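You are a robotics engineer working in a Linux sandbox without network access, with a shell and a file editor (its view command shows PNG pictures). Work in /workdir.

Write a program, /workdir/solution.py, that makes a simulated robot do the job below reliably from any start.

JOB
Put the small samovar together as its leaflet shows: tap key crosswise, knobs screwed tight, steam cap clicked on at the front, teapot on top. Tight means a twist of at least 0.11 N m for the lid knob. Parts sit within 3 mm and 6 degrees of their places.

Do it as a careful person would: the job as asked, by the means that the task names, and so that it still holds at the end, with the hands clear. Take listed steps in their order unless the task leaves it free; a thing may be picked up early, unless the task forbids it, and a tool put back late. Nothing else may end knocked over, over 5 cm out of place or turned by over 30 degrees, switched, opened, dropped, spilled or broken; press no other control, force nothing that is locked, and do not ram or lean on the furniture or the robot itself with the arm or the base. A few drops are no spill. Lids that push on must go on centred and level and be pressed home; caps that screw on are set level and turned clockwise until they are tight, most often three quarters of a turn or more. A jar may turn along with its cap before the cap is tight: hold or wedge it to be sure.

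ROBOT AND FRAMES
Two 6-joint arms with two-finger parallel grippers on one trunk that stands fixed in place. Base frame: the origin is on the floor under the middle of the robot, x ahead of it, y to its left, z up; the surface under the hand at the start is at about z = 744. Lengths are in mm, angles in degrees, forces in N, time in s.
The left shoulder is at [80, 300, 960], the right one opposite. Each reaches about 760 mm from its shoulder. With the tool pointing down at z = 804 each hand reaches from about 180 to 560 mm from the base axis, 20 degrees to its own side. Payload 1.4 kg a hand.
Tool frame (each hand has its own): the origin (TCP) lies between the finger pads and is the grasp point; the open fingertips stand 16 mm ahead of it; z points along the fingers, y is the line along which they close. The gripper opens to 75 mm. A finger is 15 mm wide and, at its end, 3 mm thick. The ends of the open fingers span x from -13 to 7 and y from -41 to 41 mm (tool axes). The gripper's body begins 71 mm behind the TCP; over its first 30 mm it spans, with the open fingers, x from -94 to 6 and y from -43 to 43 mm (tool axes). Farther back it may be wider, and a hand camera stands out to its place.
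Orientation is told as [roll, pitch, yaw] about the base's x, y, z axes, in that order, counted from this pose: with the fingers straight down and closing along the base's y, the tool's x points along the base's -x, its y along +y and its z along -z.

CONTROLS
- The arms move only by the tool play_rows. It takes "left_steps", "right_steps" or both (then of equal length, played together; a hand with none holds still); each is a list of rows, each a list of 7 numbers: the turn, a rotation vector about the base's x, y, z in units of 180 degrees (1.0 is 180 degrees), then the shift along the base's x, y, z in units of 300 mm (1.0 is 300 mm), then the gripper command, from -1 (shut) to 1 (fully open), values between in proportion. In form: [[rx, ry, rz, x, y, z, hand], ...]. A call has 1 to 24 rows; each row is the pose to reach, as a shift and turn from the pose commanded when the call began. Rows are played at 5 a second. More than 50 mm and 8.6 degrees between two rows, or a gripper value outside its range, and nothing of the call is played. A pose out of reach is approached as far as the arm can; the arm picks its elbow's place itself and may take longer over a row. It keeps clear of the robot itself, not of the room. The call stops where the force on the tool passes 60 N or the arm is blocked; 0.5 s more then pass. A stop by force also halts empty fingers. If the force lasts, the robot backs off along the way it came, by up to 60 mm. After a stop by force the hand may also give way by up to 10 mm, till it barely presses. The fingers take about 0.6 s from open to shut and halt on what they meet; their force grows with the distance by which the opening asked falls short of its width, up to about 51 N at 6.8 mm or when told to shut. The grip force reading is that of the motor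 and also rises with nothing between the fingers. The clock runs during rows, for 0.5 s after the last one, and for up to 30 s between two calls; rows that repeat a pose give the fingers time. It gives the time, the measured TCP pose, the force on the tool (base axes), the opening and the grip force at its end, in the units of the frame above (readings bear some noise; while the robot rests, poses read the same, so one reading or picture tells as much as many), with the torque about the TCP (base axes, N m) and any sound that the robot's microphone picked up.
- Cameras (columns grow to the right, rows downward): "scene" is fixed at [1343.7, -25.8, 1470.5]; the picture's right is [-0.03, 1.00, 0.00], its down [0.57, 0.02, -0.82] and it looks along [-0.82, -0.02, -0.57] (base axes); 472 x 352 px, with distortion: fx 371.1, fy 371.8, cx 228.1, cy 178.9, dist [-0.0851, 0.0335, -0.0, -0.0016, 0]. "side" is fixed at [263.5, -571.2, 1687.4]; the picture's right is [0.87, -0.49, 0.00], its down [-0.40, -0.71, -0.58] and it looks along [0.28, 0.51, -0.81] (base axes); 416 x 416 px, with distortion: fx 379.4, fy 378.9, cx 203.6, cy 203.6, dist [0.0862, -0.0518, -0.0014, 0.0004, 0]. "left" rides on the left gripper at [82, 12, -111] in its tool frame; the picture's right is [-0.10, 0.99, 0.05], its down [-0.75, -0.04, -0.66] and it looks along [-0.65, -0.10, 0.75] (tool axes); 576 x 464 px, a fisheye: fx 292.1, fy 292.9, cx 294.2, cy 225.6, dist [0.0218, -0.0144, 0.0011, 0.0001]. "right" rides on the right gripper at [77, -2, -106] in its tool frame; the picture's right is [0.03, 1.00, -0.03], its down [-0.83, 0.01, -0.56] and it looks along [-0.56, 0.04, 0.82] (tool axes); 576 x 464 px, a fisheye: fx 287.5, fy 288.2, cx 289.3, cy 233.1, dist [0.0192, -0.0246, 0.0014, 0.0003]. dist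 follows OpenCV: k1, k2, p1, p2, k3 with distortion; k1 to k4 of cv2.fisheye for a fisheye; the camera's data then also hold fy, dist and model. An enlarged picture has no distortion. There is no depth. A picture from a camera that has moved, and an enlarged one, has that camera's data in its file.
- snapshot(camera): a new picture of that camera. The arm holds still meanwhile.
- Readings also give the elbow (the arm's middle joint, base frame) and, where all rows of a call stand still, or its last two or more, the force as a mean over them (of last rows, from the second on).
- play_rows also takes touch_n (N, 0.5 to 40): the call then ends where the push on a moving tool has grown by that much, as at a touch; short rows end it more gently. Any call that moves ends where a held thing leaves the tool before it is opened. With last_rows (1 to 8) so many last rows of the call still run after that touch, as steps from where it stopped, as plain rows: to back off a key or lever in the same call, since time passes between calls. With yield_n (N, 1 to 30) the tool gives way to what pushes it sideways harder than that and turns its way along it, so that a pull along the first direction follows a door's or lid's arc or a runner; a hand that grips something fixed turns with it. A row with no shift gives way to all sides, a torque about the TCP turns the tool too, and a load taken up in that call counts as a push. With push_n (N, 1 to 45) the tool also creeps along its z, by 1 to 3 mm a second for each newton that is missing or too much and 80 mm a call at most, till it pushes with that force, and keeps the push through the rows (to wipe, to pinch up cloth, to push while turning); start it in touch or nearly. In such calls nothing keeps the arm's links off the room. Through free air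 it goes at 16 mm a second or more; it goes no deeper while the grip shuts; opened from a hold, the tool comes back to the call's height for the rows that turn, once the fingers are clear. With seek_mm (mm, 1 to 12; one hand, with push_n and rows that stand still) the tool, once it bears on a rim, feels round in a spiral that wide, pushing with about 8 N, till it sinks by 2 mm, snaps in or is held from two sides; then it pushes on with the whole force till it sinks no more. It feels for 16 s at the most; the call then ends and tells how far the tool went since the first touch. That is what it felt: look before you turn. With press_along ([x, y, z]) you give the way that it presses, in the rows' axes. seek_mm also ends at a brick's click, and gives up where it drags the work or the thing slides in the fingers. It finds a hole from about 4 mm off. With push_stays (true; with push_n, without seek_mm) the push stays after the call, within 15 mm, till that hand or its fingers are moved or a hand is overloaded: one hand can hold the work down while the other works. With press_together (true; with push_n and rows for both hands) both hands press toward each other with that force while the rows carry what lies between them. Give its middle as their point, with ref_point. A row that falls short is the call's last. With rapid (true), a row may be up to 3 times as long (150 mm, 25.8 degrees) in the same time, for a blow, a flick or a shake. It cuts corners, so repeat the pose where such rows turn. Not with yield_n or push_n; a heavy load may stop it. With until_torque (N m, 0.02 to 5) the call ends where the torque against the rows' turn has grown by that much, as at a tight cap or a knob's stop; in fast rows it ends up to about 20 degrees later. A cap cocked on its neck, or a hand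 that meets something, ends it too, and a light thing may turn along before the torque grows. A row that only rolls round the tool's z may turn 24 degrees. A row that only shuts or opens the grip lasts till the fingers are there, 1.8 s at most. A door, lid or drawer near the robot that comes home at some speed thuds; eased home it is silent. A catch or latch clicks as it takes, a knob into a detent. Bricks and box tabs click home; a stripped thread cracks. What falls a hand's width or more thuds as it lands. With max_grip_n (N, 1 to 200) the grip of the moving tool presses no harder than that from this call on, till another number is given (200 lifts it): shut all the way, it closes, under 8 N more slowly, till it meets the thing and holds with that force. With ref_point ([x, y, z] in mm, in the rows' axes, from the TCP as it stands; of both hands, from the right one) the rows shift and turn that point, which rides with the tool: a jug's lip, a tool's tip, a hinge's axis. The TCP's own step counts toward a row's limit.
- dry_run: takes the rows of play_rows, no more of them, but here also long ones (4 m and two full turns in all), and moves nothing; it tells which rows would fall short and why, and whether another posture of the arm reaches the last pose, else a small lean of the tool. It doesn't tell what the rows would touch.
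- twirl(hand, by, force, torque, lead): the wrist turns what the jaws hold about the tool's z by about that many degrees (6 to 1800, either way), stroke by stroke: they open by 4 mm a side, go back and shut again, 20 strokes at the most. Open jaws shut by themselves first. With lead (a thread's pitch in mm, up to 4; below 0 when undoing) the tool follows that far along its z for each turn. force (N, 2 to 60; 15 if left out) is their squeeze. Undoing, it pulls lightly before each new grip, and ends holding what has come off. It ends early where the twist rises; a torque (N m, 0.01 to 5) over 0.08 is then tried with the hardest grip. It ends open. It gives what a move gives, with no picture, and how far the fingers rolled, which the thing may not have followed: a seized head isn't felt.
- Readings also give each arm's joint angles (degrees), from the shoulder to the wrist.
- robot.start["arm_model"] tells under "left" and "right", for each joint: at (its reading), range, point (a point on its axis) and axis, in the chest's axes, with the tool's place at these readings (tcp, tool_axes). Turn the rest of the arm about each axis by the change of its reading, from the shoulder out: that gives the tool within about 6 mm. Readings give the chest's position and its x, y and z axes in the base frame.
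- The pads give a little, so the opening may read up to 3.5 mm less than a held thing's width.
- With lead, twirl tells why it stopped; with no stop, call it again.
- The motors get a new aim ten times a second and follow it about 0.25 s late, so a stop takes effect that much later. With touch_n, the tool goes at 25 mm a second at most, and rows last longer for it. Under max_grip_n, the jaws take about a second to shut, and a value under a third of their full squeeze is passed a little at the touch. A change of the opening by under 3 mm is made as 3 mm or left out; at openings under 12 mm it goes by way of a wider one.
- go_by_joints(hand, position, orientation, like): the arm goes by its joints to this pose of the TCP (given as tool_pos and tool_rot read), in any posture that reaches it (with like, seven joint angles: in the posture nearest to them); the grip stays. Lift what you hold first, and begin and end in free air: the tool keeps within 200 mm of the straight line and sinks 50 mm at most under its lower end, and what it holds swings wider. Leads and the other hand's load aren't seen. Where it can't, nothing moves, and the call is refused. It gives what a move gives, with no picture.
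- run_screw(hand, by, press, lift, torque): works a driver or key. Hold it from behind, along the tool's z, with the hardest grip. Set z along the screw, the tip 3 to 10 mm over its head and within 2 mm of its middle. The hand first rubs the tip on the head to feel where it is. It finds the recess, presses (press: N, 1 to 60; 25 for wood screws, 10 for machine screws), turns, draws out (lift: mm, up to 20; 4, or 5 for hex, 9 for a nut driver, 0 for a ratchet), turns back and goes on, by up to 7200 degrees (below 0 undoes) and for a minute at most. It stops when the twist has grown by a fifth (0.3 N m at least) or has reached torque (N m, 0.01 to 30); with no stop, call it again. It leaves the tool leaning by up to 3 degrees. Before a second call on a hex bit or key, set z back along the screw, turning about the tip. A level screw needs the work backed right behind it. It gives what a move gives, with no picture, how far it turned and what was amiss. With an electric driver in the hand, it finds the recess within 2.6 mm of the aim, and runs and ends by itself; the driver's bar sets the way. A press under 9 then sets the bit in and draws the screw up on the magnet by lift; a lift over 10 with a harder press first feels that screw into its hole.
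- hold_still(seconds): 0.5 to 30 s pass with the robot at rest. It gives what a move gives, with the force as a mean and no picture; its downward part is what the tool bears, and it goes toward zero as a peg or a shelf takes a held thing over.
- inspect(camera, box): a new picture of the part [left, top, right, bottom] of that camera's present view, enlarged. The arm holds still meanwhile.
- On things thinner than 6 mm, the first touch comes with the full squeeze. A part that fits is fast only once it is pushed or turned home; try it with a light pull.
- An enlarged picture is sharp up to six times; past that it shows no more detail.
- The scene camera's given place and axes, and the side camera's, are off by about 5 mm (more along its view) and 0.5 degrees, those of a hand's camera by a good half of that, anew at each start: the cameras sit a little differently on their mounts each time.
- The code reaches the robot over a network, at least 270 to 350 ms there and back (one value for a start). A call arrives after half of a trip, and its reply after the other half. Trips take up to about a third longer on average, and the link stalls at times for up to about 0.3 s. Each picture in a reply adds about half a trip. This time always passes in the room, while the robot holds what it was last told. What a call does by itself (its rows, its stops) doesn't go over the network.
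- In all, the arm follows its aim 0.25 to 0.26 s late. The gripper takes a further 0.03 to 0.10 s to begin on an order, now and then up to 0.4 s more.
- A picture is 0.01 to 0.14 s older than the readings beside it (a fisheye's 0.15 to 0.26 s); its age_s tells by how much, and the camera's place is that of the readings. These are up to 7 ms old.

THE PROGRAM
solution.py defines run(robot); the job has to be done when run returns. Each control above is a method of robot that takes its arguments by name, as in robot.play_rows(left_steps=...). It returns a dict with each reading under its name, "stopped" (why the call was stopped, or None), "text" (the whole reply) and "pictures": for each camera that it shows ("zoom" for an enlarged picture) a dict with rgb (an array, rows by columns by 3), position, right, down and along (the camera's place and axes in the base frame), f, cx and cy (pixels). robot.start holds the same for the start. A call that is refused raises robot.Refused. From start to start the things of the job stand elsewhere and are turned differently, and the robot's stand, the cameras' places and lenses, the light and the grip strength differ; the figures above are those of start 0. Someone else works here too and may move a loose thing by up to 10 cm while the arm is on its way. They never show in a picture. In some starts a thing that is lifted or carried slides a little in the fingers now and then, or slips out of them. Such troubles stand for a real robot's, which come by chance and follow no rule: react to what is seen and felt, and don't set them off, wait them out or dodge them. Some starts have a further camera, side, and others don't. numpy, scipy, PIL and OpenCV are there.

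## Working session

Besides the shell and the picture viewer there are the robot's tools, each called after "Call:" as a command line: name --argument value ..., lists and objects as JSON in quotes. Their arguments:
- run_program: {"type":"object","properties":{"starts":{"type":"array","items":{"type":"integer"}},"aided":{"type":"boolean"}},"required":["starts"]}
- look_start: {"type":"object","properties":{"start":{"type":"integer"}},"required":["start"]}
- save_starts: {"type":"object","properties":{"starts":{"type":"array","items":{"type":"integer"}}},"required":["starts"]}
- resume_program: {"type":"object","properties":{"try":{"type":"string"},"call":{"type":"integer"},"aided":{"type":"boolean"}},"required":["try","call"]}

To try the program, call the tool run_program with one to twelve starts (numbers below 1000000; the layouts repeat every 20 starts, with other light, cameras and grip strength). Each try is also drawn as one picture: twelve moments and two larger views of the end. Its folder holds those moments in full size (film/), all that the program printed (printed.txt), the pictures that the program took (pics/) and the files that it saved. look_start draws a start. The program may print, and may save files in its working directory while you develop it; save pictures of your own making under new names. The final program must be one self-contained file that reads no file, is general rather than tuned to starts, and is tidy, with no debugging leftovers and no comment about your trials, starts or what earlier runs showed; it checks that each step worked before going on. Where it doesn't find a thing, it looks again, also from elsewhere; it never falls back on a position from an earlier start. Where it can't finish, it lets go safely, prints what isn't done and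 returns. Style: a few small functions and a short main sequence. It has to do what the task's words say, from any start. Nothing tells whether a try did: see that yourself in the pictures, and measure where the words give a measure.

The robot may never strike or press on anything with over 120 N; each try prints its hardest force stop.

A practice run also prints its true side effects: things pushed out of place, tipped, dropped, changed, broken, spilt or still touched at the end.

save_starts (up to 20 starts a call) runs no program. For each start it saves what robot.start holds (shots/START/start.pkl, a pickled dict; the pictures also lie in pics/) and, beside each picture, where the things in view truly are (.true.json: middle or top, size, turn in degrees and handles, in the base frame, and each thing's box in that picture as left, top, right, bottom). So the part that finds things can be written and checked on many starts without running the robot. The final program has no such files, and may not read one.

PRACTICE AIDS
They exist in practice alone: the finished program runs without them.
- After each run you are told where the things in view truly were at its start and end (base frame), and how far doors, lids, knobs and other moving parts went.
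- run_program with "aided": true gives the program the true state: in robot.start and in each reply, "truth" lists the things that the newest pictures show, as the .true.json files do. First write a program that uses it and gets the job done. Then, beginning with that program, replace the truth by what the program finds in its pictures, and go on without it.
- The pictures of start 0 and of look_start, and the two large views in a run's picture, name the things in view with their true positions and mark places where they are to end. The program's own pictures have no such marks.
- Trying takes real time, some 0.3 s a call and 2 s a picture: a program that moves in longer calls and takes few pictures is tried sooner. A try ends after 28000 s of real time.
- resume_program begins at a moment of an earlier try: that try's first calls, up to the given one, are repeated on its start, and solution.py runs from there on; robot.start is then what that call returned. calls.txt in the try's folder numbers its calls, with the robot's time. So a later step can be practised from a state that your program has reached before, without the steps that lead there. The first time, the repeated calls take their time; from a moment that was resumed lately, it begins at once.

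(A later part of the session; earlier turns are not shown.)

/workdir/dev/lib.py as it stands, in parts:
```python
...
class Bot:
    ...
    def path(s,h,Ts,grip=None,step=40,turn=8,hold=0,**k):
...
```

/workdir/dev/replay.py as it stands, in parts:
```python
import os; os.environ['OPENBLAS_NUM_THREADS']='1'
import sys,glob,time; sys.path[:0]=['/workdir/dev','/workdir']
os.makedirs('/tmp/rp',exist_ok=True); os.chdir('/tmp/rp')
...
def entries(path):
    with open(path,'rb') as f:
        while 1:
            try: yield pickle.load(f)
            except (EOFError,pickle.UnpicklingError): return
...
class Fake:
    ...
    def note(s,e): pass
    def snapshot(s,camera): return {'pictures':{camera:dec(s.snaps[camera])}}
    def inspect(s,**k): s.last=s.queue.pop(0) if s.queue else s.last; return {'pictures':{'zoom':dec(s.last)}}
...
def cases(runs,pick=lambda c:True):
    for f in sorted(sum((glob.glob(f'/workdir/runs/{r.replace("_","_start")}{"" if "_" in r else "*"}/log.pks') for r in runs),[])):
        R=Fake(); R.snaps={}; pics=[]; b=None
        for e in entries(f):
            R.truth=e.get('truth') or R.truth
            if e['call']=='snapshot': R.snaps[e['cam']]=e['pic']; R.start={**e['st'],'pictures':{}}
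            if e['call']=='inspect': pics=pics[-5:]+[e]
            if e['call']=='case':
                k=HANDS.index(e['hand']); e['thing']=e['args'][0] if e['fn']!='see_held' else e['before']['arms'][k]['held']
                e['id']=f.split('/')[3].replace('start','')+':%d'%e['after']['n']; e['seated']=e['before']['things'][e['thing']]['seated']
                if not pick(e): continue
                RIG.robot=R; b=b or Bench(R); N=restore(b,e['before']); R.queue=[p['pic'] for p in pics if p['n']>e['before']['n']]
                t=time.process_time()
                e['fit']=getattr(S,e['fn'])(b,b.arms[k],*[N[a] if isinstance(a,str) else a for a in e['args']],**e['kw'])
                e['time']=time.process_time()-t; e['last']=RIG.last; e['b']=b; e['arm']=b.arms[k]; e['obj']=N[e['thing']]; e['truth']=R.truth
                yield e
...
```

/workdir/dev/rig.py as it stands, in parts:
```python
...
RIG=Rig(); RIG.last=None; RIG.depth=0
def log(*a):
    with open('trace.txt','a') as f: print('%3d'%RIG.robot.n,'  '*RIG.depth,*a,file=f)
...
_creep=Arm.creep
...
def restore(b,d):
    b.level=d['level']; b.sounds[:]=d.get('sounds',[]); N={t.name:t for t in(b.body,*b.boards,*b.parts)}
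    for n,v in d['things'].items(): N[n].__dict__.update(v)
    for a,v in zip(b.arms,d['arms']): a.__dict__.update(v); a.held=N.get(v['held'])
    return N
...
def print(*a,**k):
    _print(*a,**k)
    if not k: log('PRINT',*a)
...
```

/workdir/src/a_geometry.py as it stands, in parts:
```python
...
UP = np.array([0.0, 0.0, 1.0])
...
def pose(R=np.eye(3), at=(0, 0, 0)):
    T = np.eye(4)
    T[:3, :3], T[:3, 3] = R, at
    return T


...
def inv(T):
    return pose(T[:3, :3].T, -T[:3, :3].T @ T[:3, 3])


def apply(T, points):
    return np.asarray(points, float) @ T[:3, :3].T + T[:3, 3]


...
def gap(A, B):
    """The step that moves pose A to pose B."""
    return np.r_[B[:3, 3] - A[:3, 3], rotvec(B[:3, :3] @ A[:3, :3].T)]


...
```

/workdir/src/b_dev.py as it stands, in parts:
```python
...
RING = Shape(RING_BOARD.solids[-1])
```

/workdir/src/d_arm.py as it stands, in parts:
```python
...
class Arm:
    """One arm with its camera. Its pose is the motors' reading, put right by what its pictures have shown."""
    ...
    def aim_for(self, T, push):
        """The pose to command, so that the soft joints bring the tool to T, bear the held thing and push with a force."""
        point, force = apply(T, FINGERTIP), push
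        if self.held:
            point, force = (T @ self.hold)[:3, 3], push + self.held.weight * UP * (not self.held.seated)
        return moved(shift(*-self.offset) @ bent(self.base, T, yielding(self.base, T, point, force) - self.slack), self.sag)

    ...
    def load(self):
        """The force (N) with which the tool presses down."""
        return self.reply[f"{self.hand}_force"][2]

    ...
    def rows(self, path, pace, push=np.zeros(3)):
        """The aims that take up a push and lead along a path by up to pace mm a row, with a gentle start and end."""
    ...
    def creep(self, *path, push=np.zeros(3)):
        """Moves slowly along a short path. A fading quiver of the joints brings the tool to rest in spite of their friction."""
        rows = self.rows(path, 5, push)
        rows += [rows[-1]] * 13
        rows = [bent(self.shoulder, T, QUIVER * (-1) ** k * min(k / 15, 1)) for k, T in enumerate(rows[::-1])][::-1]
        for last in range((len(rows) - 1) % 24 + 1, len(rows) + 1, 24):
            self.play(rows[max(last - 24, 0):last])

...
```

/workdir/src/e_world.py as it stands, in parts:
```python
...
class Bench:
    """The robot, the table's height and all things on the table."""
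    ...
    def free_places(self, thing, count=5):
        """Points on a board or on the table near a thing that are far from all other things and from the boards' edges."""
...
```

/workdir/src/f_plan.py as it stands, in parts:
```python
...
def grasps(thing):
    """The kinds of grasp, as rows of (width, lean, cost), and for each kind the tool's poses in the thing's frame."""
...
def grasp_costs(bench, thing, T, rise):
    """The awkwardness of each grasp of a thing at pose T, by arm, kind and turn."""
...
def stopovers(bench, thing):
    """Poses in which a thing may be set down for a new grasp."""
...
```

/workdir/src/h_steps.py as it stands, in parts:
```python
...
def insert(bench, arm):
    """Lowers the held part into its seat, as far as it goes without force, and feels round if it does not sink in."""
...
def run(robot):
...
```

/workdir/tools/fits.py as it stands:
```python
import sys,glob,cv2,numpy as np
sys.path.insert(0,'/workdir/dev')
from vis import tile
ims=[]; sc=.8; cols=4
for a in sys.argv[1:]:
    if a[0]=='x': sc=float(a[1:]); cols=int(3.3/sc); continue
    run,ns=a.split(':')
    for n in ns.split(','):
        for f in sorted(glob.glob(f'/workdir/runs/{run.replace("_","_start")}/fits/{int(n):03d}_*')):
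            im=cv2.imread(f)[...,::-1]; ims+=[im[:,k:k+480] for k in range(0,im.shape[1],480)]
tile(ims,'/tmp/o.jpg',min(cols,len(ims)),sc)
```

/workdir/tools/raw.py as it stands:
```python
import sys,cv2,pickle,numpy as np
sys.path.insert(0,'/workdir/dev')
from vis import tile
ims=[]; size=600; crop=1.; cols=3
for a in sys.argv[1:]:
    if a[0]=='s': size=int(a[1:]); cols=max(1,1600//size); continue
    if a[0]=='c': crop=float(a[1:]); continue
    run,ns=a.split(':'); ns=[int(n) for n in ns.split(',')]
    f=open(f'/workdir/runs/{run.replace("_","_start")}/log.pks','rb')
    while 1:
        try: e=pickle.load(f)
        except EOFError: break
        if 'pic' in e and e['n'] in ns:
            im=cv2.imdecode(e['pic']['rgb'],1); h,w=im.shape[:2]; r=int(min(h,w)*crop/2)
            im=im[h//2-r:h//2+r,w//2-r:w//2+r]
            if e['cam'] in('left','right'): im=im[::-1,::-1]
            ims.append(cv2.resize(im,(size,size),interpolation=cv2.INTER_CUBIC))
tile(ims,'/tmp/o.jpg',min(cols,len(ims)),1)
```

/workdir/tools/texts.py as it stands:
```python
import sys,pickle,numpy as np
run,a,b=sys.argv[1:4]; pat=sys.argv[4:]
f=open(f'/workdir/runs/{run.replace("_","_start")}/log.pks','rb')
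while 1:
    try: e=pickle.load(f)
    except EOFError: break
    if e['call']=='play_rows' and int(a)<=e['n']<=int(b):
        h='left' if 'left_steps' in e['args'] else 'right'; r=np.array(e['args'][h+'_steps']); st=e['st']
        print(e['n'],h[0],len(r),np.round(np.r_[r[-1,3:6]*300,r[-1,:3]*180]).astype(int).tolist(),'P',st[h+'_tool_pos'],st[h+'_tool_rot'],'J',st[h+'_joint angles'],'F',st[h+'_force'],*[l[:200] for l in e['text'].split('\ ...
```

```bash
cd /workdir && awk '$1>=476 && $1<=522' runs/028_start0/trace.txt | grep -v "play\|find \|board" | cut -c1-180; for s in 7 15; do grep -B4 -m1 "PRINT teapot" runs/028_start$s/trace.txt | cut -c1-160; done
```

```text
476      push [-6.3 3.7 -2.5 1.8] F [-0.3 -0.1 11.9] Mz 0.14 532 -66 920 y-165 t0 | 550 -16 905 y-109 t0 | 518 -5 843 y-108 t0
477      push [-7.0 4.5 -2.5 1.9] F [-1.5 -0.9 10.8] Mz 0.12 531 -64 920 y-168 t0 | 552 -15 905 y-113 t0 | 520 -4 843 y-110 t0
478      push [-7.5 6.3 -2.5 2.0] F [-4.0 -1.4 9.8] Mz 0.1 531 -62 920 y-171 t0 | 554 -14 905 y-116 t0 | 522 -2 843 y-112 t0
479      push [-7.8 7.7 -2.3 2.2] F [-0.9 0.6 11.7] Mz 0.21 530 -61 920 y-175 t0 | 556 -14 905 y-119 t0 | 525 -1 843 y-114 t0
480      push [-8.8 9.7 -2.3 1.9] F [-1.0 1.3 13.3] Mz 0.15 529 -58 920 y-178 t0 | 557 -14 905 y-123 t0 | 527 0 843 y-115 t0
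484    TIGHT lid knob 2 1086
485      see r lid 0.47/363 off [-1.4 1.8 -7.1] slack [0.1 0.5 0.0 -1.3] err[-2.5 0.9 -5.1] yaw-0 tilt0/0
486      see r lid knob 2 0.64/557 off [-1.2 1.2 -6.9] slack [0.1 0.5 -0.2 -1.4] err[-5.2 2.2 -3.0] yaw0 tilt0/0
486    MISFIT lid knob 2 [-1.8 1.2 1.8 0.0] true 529 -58 920 y-178 t0 / 557 -14 905 y-123 t0 / 527 0 843 y-115 t0
487      see r samovar 0.48/308 off [0.0 1.1 -6.1] slack [0.1 0.5 -0.3 -1.4] err[-0.8 0.0 0.5] yaw0 tilt0/0
488      see r lid 0.49/356 off [0.1 0.9 -6.0] slack [0.1 0.4 -0.3 -1.4] err[-1.6 1.4 -4.3] yaw-0 tilt0/0
488    MISFIT lid [0.7 0.6 0.8 -8.2] true 557 -14 905 y-123 t0 / 527 0 843 y-115 t0 / 527 0 843 y-115 t0
488    plan_turn lid right lean 40.0 cost 1.6 
491      see r samovar 0.47/317 off [-1.7 -0.7 -6.6] slack [0.1 0.5 -0.3 -1.4] err[-0.7 0.3 0.5] yaw-0 tilt0/0
492      see r lid 0.50/298 off [-1.6 -0.5 -6.5] slack [0.1 0.5 -0.3 -1.4] err[-1.6 0.7 -5.1] yaw-0 tilt0/0
492    MISFIT lid [0.7 -0.0 0.0 -7.8] true 557 -14 905 y-123 t0 / 527 0 843 y-115 t0 / 527 0 843 y-115 t0
495    settle r x2 left [-16.0 -1.1 25.7 -4.2 4.6 -1.5] sag [-0.5 0.1 0.8] False
496    see r lid 0.52/238 off [-5.8 -1.2 -5.0] slack [0.1 0.5 -0.3 -1.4] err[-5.6 -1.3 -5.1] yaw-0 tilt0/0
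500    settle r x3 left [-19.1 -6.9 2.9 -4.6 5.0 -0.7] sag [-0.5 0.1 0.8] False
500    PRINT lid knob 2: the fingers have met something
500    withdrawn left
503    withdrawn right
507      samovar err[-2.6 3.6 0.6] yaw0 tilt0/0 level 738.4
512    === checkpoint survey
512      plan_strokes lid knob 2 right lean 45.0 cost 3.4 90
515        see r lid 0.59/263 off [-0.9 2.5 -6.2] slack [0.1 0.5 -0.2 -1.4] err[-2.5 5.0 -5.0] yaw0 tilt0/0
516        see r lid knob 2 0.61/554 off [-0.8 2.8 -6.0] slack [0.1 0.6 -0.1 -1.3] err[-2.6 2.5 -3.6] yaw0 tilt0/0
516      MISFIT lid knob 2 [-0.6 -2.4 1.3 0.0] true 542 -55 920 y-174 t0 / 568 -9 905 y-119 t0 / 539 6 843 y-116 t0
516      plan_strokes lid knob 2 right lean 45.0 cost 3.4 90
518        see r lid 0.61/280 off [-0.7 1.8 -5.9] slack [0.1 0.6 -0.1 -1.4] err[-2.5 5.0 -5.0] yaw0 tilt0/0
519        see r lid knob 2 0.59/554 off [-0.6 2.0 -5.8] slack [0.1 0.6 -0.1 -1.3] err[-2.9 2.6 -3.7] yaw0 tilt0/0
519      MISFIT lid knob 2 [-1.0 -2.3 1.2 0.0] true 542 -55 920 y-174 t0 / 568 -9 905 y-119 t0 / 539 6 843 y-116 t0
522      settle r x2 left [-9.0 5.5 41.3 -2.8 0.9 -0.7] sag [0.0 0.0 0.0] False
623    play r 1 [0.0 0.0 0.0 0.0 0.0 0.0]  g60 -> open 59.8 F [4.6 2.8 2.2] Mz -0.04
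624    play r 5 [3.5 -0.3 19.9 0.4 -1.1 -0.4]  g60 -> open 59.8 F [-7.1 -3.6 -4.6] Mz -0.06
625    play r 24 [-10.9 -14.5 48.0 -0.4 1.0 0.2]  g60 -> open 59.8 F [0.1 0.0 -0.3] Mz -0.03
626      see r lid 0.24/251 off [-11.6 1.2 -11.2] slack [-0.2 -2.4 -2.2 -2.3] err[-0.2 6.5 -5.2] yaw3 tilt0/0
626    PRINT teapot: the lid is not where it was
749    MISFIT teapot [-2.7 1.6 0.5 2.6] true 507 79 986 y-86 t0 / 508 78 909 y-87 t0 / 476 76 848 y-88 t0
749    plan_turn teapot left lean 40.0 cost 0.3 
750    play l 6 [-7.6 -15.0 1.9 6.4 7.0 30.5]  g60 -> open 59.6 F [-8.5 3.3 -7.2] Mz -0.11
751      see l lid 0.24/237 off [-2.5 -3.6 -5.3] slack [0.2 2.0 -0.8 4.9] err[-6.4 -0.9 -3.1] yaw-1 tilt0/0
751    PRINT teapot: the lid is not where it was
```

```bash
cd /workdir && python - <<'E'
import sys; sys.path.insert(0,'dev')
from replay import *
for run,n in(('028_12',149),('028_0',492)):
  for e in cases([run],lambda c:c['after']['n']==n):
    a=e['arm']; print(a.slack,a.offset,a.sag,a.push,a.held)
    print(gap(a.read,a.aim_for(a.pose,np.zeros(3))),gap(a.read,a.aim))
    print(Arm.creep.__kwdefaults__,S._creep.__kwdefaults__,Arm.rows.__defaults__)
E
python tools/texts.py 028_0 489 496
```

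```text
[ 0.  -0.2 -0.2 -2.  -1.4 -1.2] [-18.1   3.2 -10.9] [0. 0. 0. 0. 0. 0.] [0. 0. 0.] None
[ 0.  0. -0. -0.  0.  0.] [ 11.9 -42.5  -1.5   1.    4.1  -4.1]
{'push': None} {'push': array([0., 0., 0.])} (array([0., 0., 0.]),)
[ 0.   0.1  0.1  0.5 -0.3 -1.4] [-1.6 -0.5 -6.5] [-0.5  0.1  0.8  0.1 -0.1  0.1] [0. 0. 0.] None
[-0.5  0.1  0.8  0.1 -0.1  0.1] [-3.6  5.  30.8 -0.6  0.2 -0.2]
{'push': None} {'push': array([0., 0., 0.])} (array([0., 0., 0.]),)
489 r 13 [30, 11, -9, -1, -3, 80] P [539.5, -34.3, 960.5] [1.1, -41.0, 40.0] J [26.9, 36.0, 0.0, 68.2, 35.7, 80.4, -10.0] F [-10.8, -4.4, -3.9]
490 r 1 [0, 0, 0, 0, 0, 0] P [540.6, -34.5, 961.4] [0.9, -41.1, 40.4] J [26.8, 36.0, 0.0, 68.1, 35.8, 80.2, -10.4] F [0.2, -0.4, 0.8]
493 r 3 [9, 7, -42, 0, 0, 0] P [549.8, -28.5, 921.3] [1.6, -41.4, 39.9] J [26.7, 39.4, 0.0, 71.8, 28.4, 79.8, -10.0] F [-2.2, -0.7, 0.9]
494 r 15 [1, 1, -4, 0, 0, 0] P [554.0, -24.6, 921.0] [1.0, -42.4, 40.5] J [27.0, 39.9, 0.0, 71.5, 27.2, 79.9, -10.1] F [-2.0, -1.3, 1.4]
495 r 5 [6, -3, -24, 1, -1, 1] P [563.9, -20.4, 919.6] [1.0, -46.9, 41.4] J [26.4, 39.4, 0.0, 75.2, 19.7, 78.1, -10.4] F [-6.0, -1.7, 5.8]
```

```bash
cd /workdir && python - <<'E'
import pickle,glob,collections,re
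C=collections.Counter(); ex={}
for p in sorted(glob.glob('runs/028*/log.pks')):
    f=open(p,'rb')
    while 1:
        try: e=pickle.load(f)
        except EOFError: break
        if e['call']=='play_rows':
            for l in e['text'].split('\n'):
                k=re.sub(r'[-\d.]+','#',l); k=re.sub('left|right','H',k)[:60]; C[k]+=1; ex.setdefault(k,[]).append((p[14:16],e['n'],l))
for k,n in C.items():
    if n<200: print(n,[x[:2] for x in ex[k][:12]],ex[k][0][2][:400])
E
python tools/texts.py 028_12 140 144; python tools/texts.py 028_0 480 484
```

```text
6 [('0/', 484), ('12', 141), ('15', 753), ('4/', 101), ('7/', 628), ('7/', 685)] right hand out of reach, approached as far as the arm can: row 4 (row 4: joint 4 at its end (1 is at the shoulder); short by 9.0 mm and 1.0 degrees)
2 [('15', 647), ('7/', 498)] heard: snap
140 r 14 [-252, -405, 73, -5, -9, -77] P [237.0, -627.7, 1062.6] [-0.9, -24.0, -64.7] J [-61.0, 12.4, 0.0, 72.2, 71.4, 92.4, 3.4] F [0.9, -2.9, 3.5]
141 l 22 [157, -796, -35, 4, -10, -90] P [376.0, -120.3, 1032.7] [-0.1, -35.1, -19.7] J [57.0, 53.5, 0.0, 16.2, 81.1, 110.3, 31.9] F [-0.3, 0.6, 1.2]
143 l 9 [72, 66, -6, 0, 3, -45] P [448.6, -58.4, 1022.1] [-1.5, -32.1, -62.2] J [40.2, 53.1, 0.0, 19.1, 78.2, 77.0, -19.1] F [-4.1, 3.2, -1.8]
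480 r 15 [3, 3, 1, 0, 0, -4] P [522.5, -51.8, 932.9] [1.3, -37.5, -39.8] J [35.1, 55.2, 0.0, 36.4, 75.5, 125.6, 70.3] F [-1.0, 1.3, 13.3]
481 r 10 [14, 3, 52, 1, -7, 1] P [522.6, -51.7, 936.0] [1.4, -37.8, -39.8] J [35.2, 55.4, 0.0, 35.5, 76.2, 125.9, 70.3] F [-2.9, -3.1, 0.2]
482 r 1 [0, 0, 0, 0, 0, 0] P [522.0, -51.5, 933.7] [1.3, -37.8, -39.7] J [35.3, 55.3, 0.0, 36.2, 75.7, 125.9, 70.3] F [2.8, 1.3, 0.7]
483 r 5 [-1, 10, 18, 0, -2, 0] P [521.2, -41.7, 953.5] [3.3, -38.3, -41.1] J [36.3, 58.4, 0.0, 25.8, 82.0, 126.2, 71.7] F [7.0, 5.2, 1.0]
484 r 24 [-14, 1, 50, 0, 1, 0] P [512.1, -45.4, 968.2] [2.0, -38.0, -40.1] J [36.5, 59.6, 0.0, 19.6, 88.2, 126.2, 71.8] F [-5.5, -3.9, -1.5]
```

```bash
cd /workdir && python tools/fits.py 028_7:626 028_15:748,751 x1.05; for a in "12 141" "15 753" "4 101" "7 628" "7 685"; do set -- $a; python tools/texts.py 028_$1 $2 $2 | sed 's/.*J/J/;s/hand out.*can//'; done; grep -h MISFIT runs/028_start{7,15}/trace.txt | sed 's/  */ /g' | cut -c1-125 | grep -v knob
```

```text
J [57.0, 53.5, 0.0, 16.2, 81.1, 110.3, 31.9] F [-0.3, 0.6, 1.2]
J [21.3, 34.8, 0.0, 16.5, 84.3, 77.0, -10.8] F [2.2, -1.6, 0.0]
J [62.1, 55.0, 0.0, 18.1, 77.5, 109.4, 30.6] F [-0.5, 2.4, -0.7]
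J [32.1, 23.5, 0.0, 39.2, 87.0, 76.9, -21.0] F [-0.7, 0.5, -0.4]
J [37.2, 24.9, 0.0, 32.9, 87.5, 90.9, 0.4] F [-1.5, -0.3, -1.4]
 59 MISFIT tap key [0.2 -1.3 -0.1 0.7] true 299 -53 838 y-78 t0 / 367 -39 843 y-79 t0 / 367 -39 843 y-79 t0
100 MISFIT lid [-0.8 -0.4 0.2 -1.6] true 400 -35 904 y-78 t0 / 369 -41 843 y-77 t0 / 369 -41 843 y-77 t0
431 MISFIT lid [-0.3 0.1 0.7 11.4] true 401 -34 904 y-65 t0 / 369 -41 843 y-77 t0 / 369 -41 843 y-77 t0
435 MISFIT lid [0.1 0.1 0.0 11.4] true 401 -34 904 y-65 t0 / 369 -41 843 y-77 t0 / 369 -41 843 y-77 t0
452 MISFIT lid [-0.6 0.3 0.9 1.1] true 400 -33 904 y-76 t0 / 369 -42 843 y-77 t0 / 369 -42 843 y-77 t0
486 MISFIT steam cap [-1.0 -0.5 3.6 0.0] true 354 -43 913 y84 t0 / 401 -33 904 y-78 t0 / 369 -42 843 y-77 t0
510 MISFIT steam cap [-1.2 -0.7 2.3 0.0] true 353 -44 912 y87 t0 / 400 -34 904 y-78 t0 / 369 -42 843 y-77 t0
512 MISFIT lid [-1.2 0.2 0.7 -0.7] true 400 -34 904 y-78 t0 / 369 -42 843 y-77 t0 / 369 -42 843 y-77 t0
553 MISFIT crown [0.3 -1.0 -0.1 0.0] true 400 -35 939 y-80 t0 / 400 -34 904 y-78 t0 / 369 -42 843 y-77 t0
590 MISFIT teapot [-1.1 -1.8 0.4 -0.1] true 399 -35 981 y-77 t0 / 400 -34 904 y-78 t0 / 369 -42 843 y-77 t0
593 MISFIT teapot [-1.3 -1.9 -0.0 -1.3] true 399 -35 981 y-77 t0 / 400 -34 904 y-78 t0 / 369 -42 843 y-77 t0
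606 MISFIT teapot [0.0 -2.1 0.1 -0.6] true 401 -35 981 y-76 t0 / 400 -34 904 y-78 t0 / 369 -42 843 y-77 t0
609 MISFIT teapot [0.0 -2.0 -0.0 -0.5] true 401 -35 981 y-76 t0 / 400 -34 904 y-78 t0 / 369 -42 843 y-77 t0
641 MISFIT teapot [0.8 -0.4 -0.6 -0.4] true 402 -33 981 y-76 t0 / 400 -34 904 y-78 t0 / 369 -42 843 y-77 t0
648 MISFIT teapot [1.3 -0.1 -0.8 -0.7] true 402 -33 981 y-76 t0 / 400 -34 904 y-78 t0 / 369 -42 843 y-77 t0
683 MISFIT teapot lid [0.3 1.0 -0.0 0.0] true 404 -30 1019 y-53 t0 / 403 -31 981 y-75 t0 / 369 -42 843 y-77 t0
 91 MISFIT tap key [-0.5 0.6 0.2 0.3] true 405 73 843 y-88 t0 / 475 76 848 y-88 t0 / 475 76 848 y-88 t0
164 MISFIT lid [-0.1 0.3 0.5 0.1] true 508 76 909 y-88 t0 / 475 75 848 y-88 t0 / 475 75 848 y-88 t0
573 MISFIT lid [-0.1 0.2 0.4 10.5] true 508 77 909 y-77 t0 / 475 76 848 y-88 t0 / 475 76 848 y-88 t0
578 MISFIT lid [0.1 0.5 0.7 10.7] true 508 77 909 y-77 t0 / 475 76 848 y-88 t0 / 475 76 848 y-88 t0
595 MISFIT lid [0.9 0.7 0.6 1.6] true 509 77 909 y-86 t0 / 476 76 848 y-88 t0 / 476 76 848 y-88 t0
631 MISFIT steam cap [-1.2 0.1 3.6 0.0] true 462 74 918 y70 t0 / 509 77 909 y-86 t0 / 476 76 848 y-88 t0
663 MISFIT steam cap [-1.4 -0.1 2.0 0.0] true 460 75 917 y74 t0 / 508 78 909 y-87 t0 / 476 76 848 y-88 t0
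665 MISFIT lid [-1.2 1.1 0.9 1.1] true 508 78 909 y-87 t0 / 476 76 848 y-88 t0 / 476 76 848 y-88 t0
709 MISFIT crown [-0.5 -1.3 0.0 0.0] true 507 76 944 y-39 t0 / 508 78 909 y-87 t0 / 476 76 848 y-88 t0
749 MISFIT teapot [-2.7 1.6 0.5 2.6] true 507 79 986 y-86 t0 / 508 78 909 y-87 t0 / 476 76 848 y-88 t0
767 MISFIT teapot [-3.6 -1.1 1.3 0.3] true 507 79 986 y-86 t0 / 508 78 909 y-87 t0 / 476 76 848 y-88 t0
773 MISFIT teapot [-3.4 -1.0 0.9 0.9] true 507 79 986 y-86 t0 / 508 78 909 y-87 t0 / 476 76 848 y-88 t0
776 MISFIT teapot [-3.8 -1.3 1.6 0.7] true 507 79 986 y-86 t0 / 508 78 909 y-87 t0 / 476 76 848 y-88 t0
790 MISFIT teapot [-0.1 -1.9 2.1 0.3] true 511 79 986 y-87 t0 / 508 78 909 y-87 t0 / 476 76 848 y-88 t0
830 MISFIT teapot lid [1.9 0.3 -0.8 0.0] true 514 78 1024 y-148 t0 / 512 77 986 y-86 t0 / 476 76 848 y-88 t0
```

View /tmp/o.jpg

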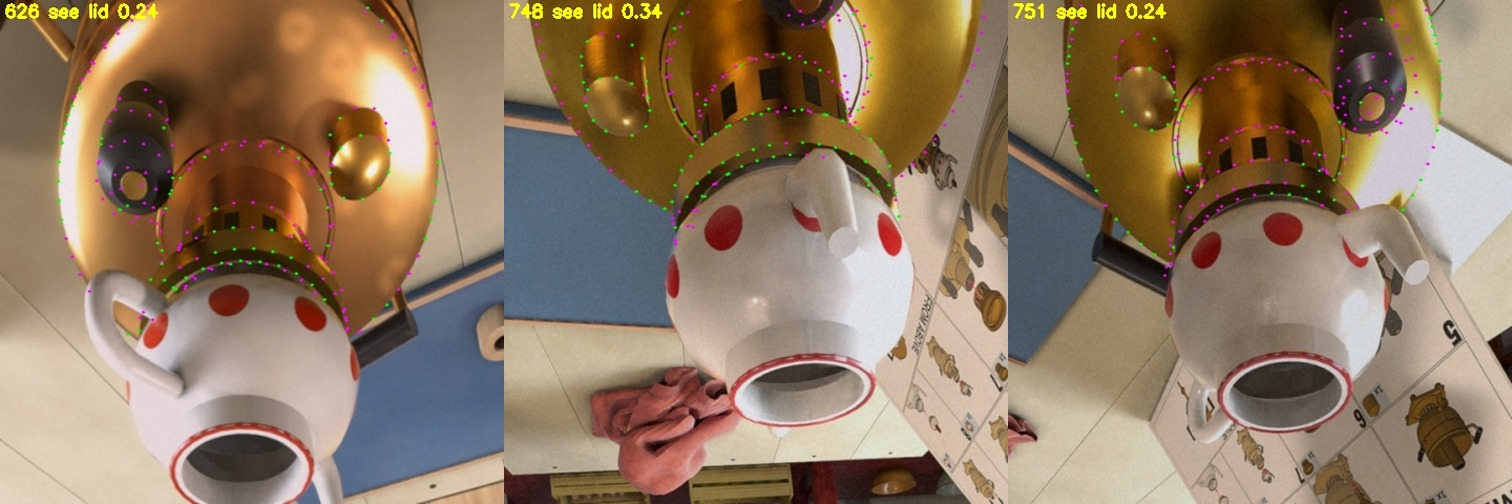

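```bash
cd /workdir && cat > dev/cp.py <<'E'
import sys; sys.path.insert(0,'/workdir/dev')
from replay import *
def bench_at(run,n):
    d='/workdir/runs/'+run.replace('_','_start'); R=Fake(); R.snaps={}; st=None
    for e in entries(d+'/log.pks'):
        if e['call']=='snapshot': R.snaps[e['cam']]=e['pic']; R.start={**e['st'],'pictures':{}}
        if e['call']=='case' and e['after']['n']<=n: st=e['after']
        if e.get('n',0)>n: break
    if os.path.exists(d+'/cp_%03d.pkl'%n): st=pickle.load(open(d+'/cp_%03d.pkl'%n,'rb'))
    RIG.robot=R; b=Bench(R); restore(b,st); return b
E
python - <<'E'
import sys; sys.path.insert(0,'/workdir/dev')
from cp import *
np.set_printoptions(precision=0,linewidth=250)
b=bench_at('028_8',145); t=b.knobs[0]; k,p=grasps(t)
print(t.pose[:3,2]*100,t.centre,b.level,b.free_places(t))
print(k[:35,1])
for T,r in((t.pose,30),(t.goal,35)): print(np.minimum(grasp_costs(b,t,T,r).min(2).reshape(2,2,-1).min(1),99))
for T in stopovers(b,t)[:8]: print(T[:3,3],T[:3,2]*100,np.minimum(grasp_costs(b,t,T,30).min(2).reshape(4,-1).min(0),99).astype(int))
E
```

```text
[-99. -10.  -8.] [363. 153. 743.] 723.9029544901422 [array([423., 153., 733.]), array([423.,  93., 733.]), array([438., 198., 733.]), array([273., 153., 724.]), array([468., 138., 733.])]
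[-70. -65. -60. -55. -50. -45. -40. -35. -30. -25. -20. -15. -10.  -5.   0.   5.  10.  15.  20.  25.  30.  35.  40.  45.  50.  55.  60.  65.  70.  75.  80.  85.  90.  95. 100.]
[[99. 99. 99. 99. 99. 99. 99. 99. 99. 99. 99. 99. 99. 99. 99. 99. 99. 99. 99. 99. 99. 99. 99. 99. 99. 99. 99. 99. 99. 99. 99. 99. 99. 99. 99.]
 [99. 99. 99. 99. 99. 99. 99. 99. 99. 99. 99. 99. 99. 99. 99. 99. 99. 99. 99. 99. 99. 99. 99. 99. 99. 99. 99. 99. 99. 99. 99. 99. 99. 99. 99.]]
[[99. 99. 11.  5.  4.  4.  4. 99. 99. 99. 99. 99. 99. 99. 99. 99. 99. 99. 99. 99. 99.  1.  0.  0.  0.  0.  0.  0.  0.  0.  0.  0.  1.  2. 99.]
 [ 2.  2.  2.  2.  2.  2.  2.  2.  2.  2.  3.  4. 99. 99. 99. 99. 99.  1.  0.  0.  0.  0.  0.  0.  0.  0.  0.  0.  0.  0.  1.  1.  2. 99. 99.]]
[423. 153. 733.] [  0.   0. 100.] [99 99 99 99 99  1  0  0  0  0  0  0  0  0  0  0  0  0  0  0  0  0  0  0  0  1 99 99 99 99 99 99 99 99 99]
[423.  93. 733.] [  0.   0. 100.] [99 99 99 99 99  1  1  0  0  0  0  0  0  0  0  0  0  0  0  0  0  0  0  0  0  1 99 99 99 99 99 99 99 99 99]
[438. 198. 733.] [  0.   0. 100.] [99 99 99 99 99  1  0  0  0  0  0  0  0  0  0  0  0  0  0  0  0  0  0  0  0  1 99 99 99 99 99 99 99 99 99]
[273. 153. 724.] [  0.   0. 100.] [99 99 99 99 99  0  0  0  0  0  0  0  0  0  0  0  0  0  0  0  0  0  0  0  0  1 99 99 99 99 99 99 99 99 99]
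[468. 138. 733.] [  0.   0. 100.] [99 99 99 99 99  1  1  1  0  0  0  0  0  0  0  0  0  0  0  0  0  0  0  0  0  1 99 99 99 99 99 99 99 99 99]
[423. 170. 744.] [   0. -100.    0.] [ 2  1  1  0  0  0  0 99 99 99 99 99 99 99 99 99 99 99 99 99 99 99 99 99 99  2  1  0  0  0  0  0  0  0  0]
[414. 168. 744.] [ 50. -87.   0.] [ 3  4  3  2  2  2  2 99 99 99 99 99 99 99 99 99 99 99 99 99 99 99 99 99 99  5  3  2  1  0  0  0  0  0  0]
[408. 162. 744.] [ 87. -50.   0.] [ 5  7 99 99 99 99 99 99 99 99 99 99 99 99 99 99 99 99 99 99 99 99 99 99 99 99 99 99 99  2  0  0  0  0  0]
```

```bash
cd /workdir && python - <<'E'
import sys; sys.path.insert(0,'/workdir/dev')
from cp import *
np.set_printoptions(precision=0,linewidth=250)
b=bench_at('028_8',145); t=b.knobs[0]
print(apply(inv(t.pose)@b.boards[0].pose,RING.centre),t.pose[:3,:3].T@UP*100, apply(b.boards[0].pose,RING.centre))
E
python tools/raw.py s500 c0.6 028_8:158,157,156; grep -n "inspect" runs/028_start8/calls.txt | sed -n '/^15[0-9]/p' | cut -c1-100
```

```text
[29.  2. 33.] [ -0. 100.  -8.] [350. 122. 743.]
150:150 384.7 s inspect
151:151 386.1 s inspect
152:152 387.3 s inspect
153:153 388.9 s inspect
154:154 389.4 s inspect
155:155 390.2 s inspect
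156:156 390.7 s inspect
157:157 391.3 s inspect
158:158 393.7 s inspect
159:159 398.1 s inspect
```

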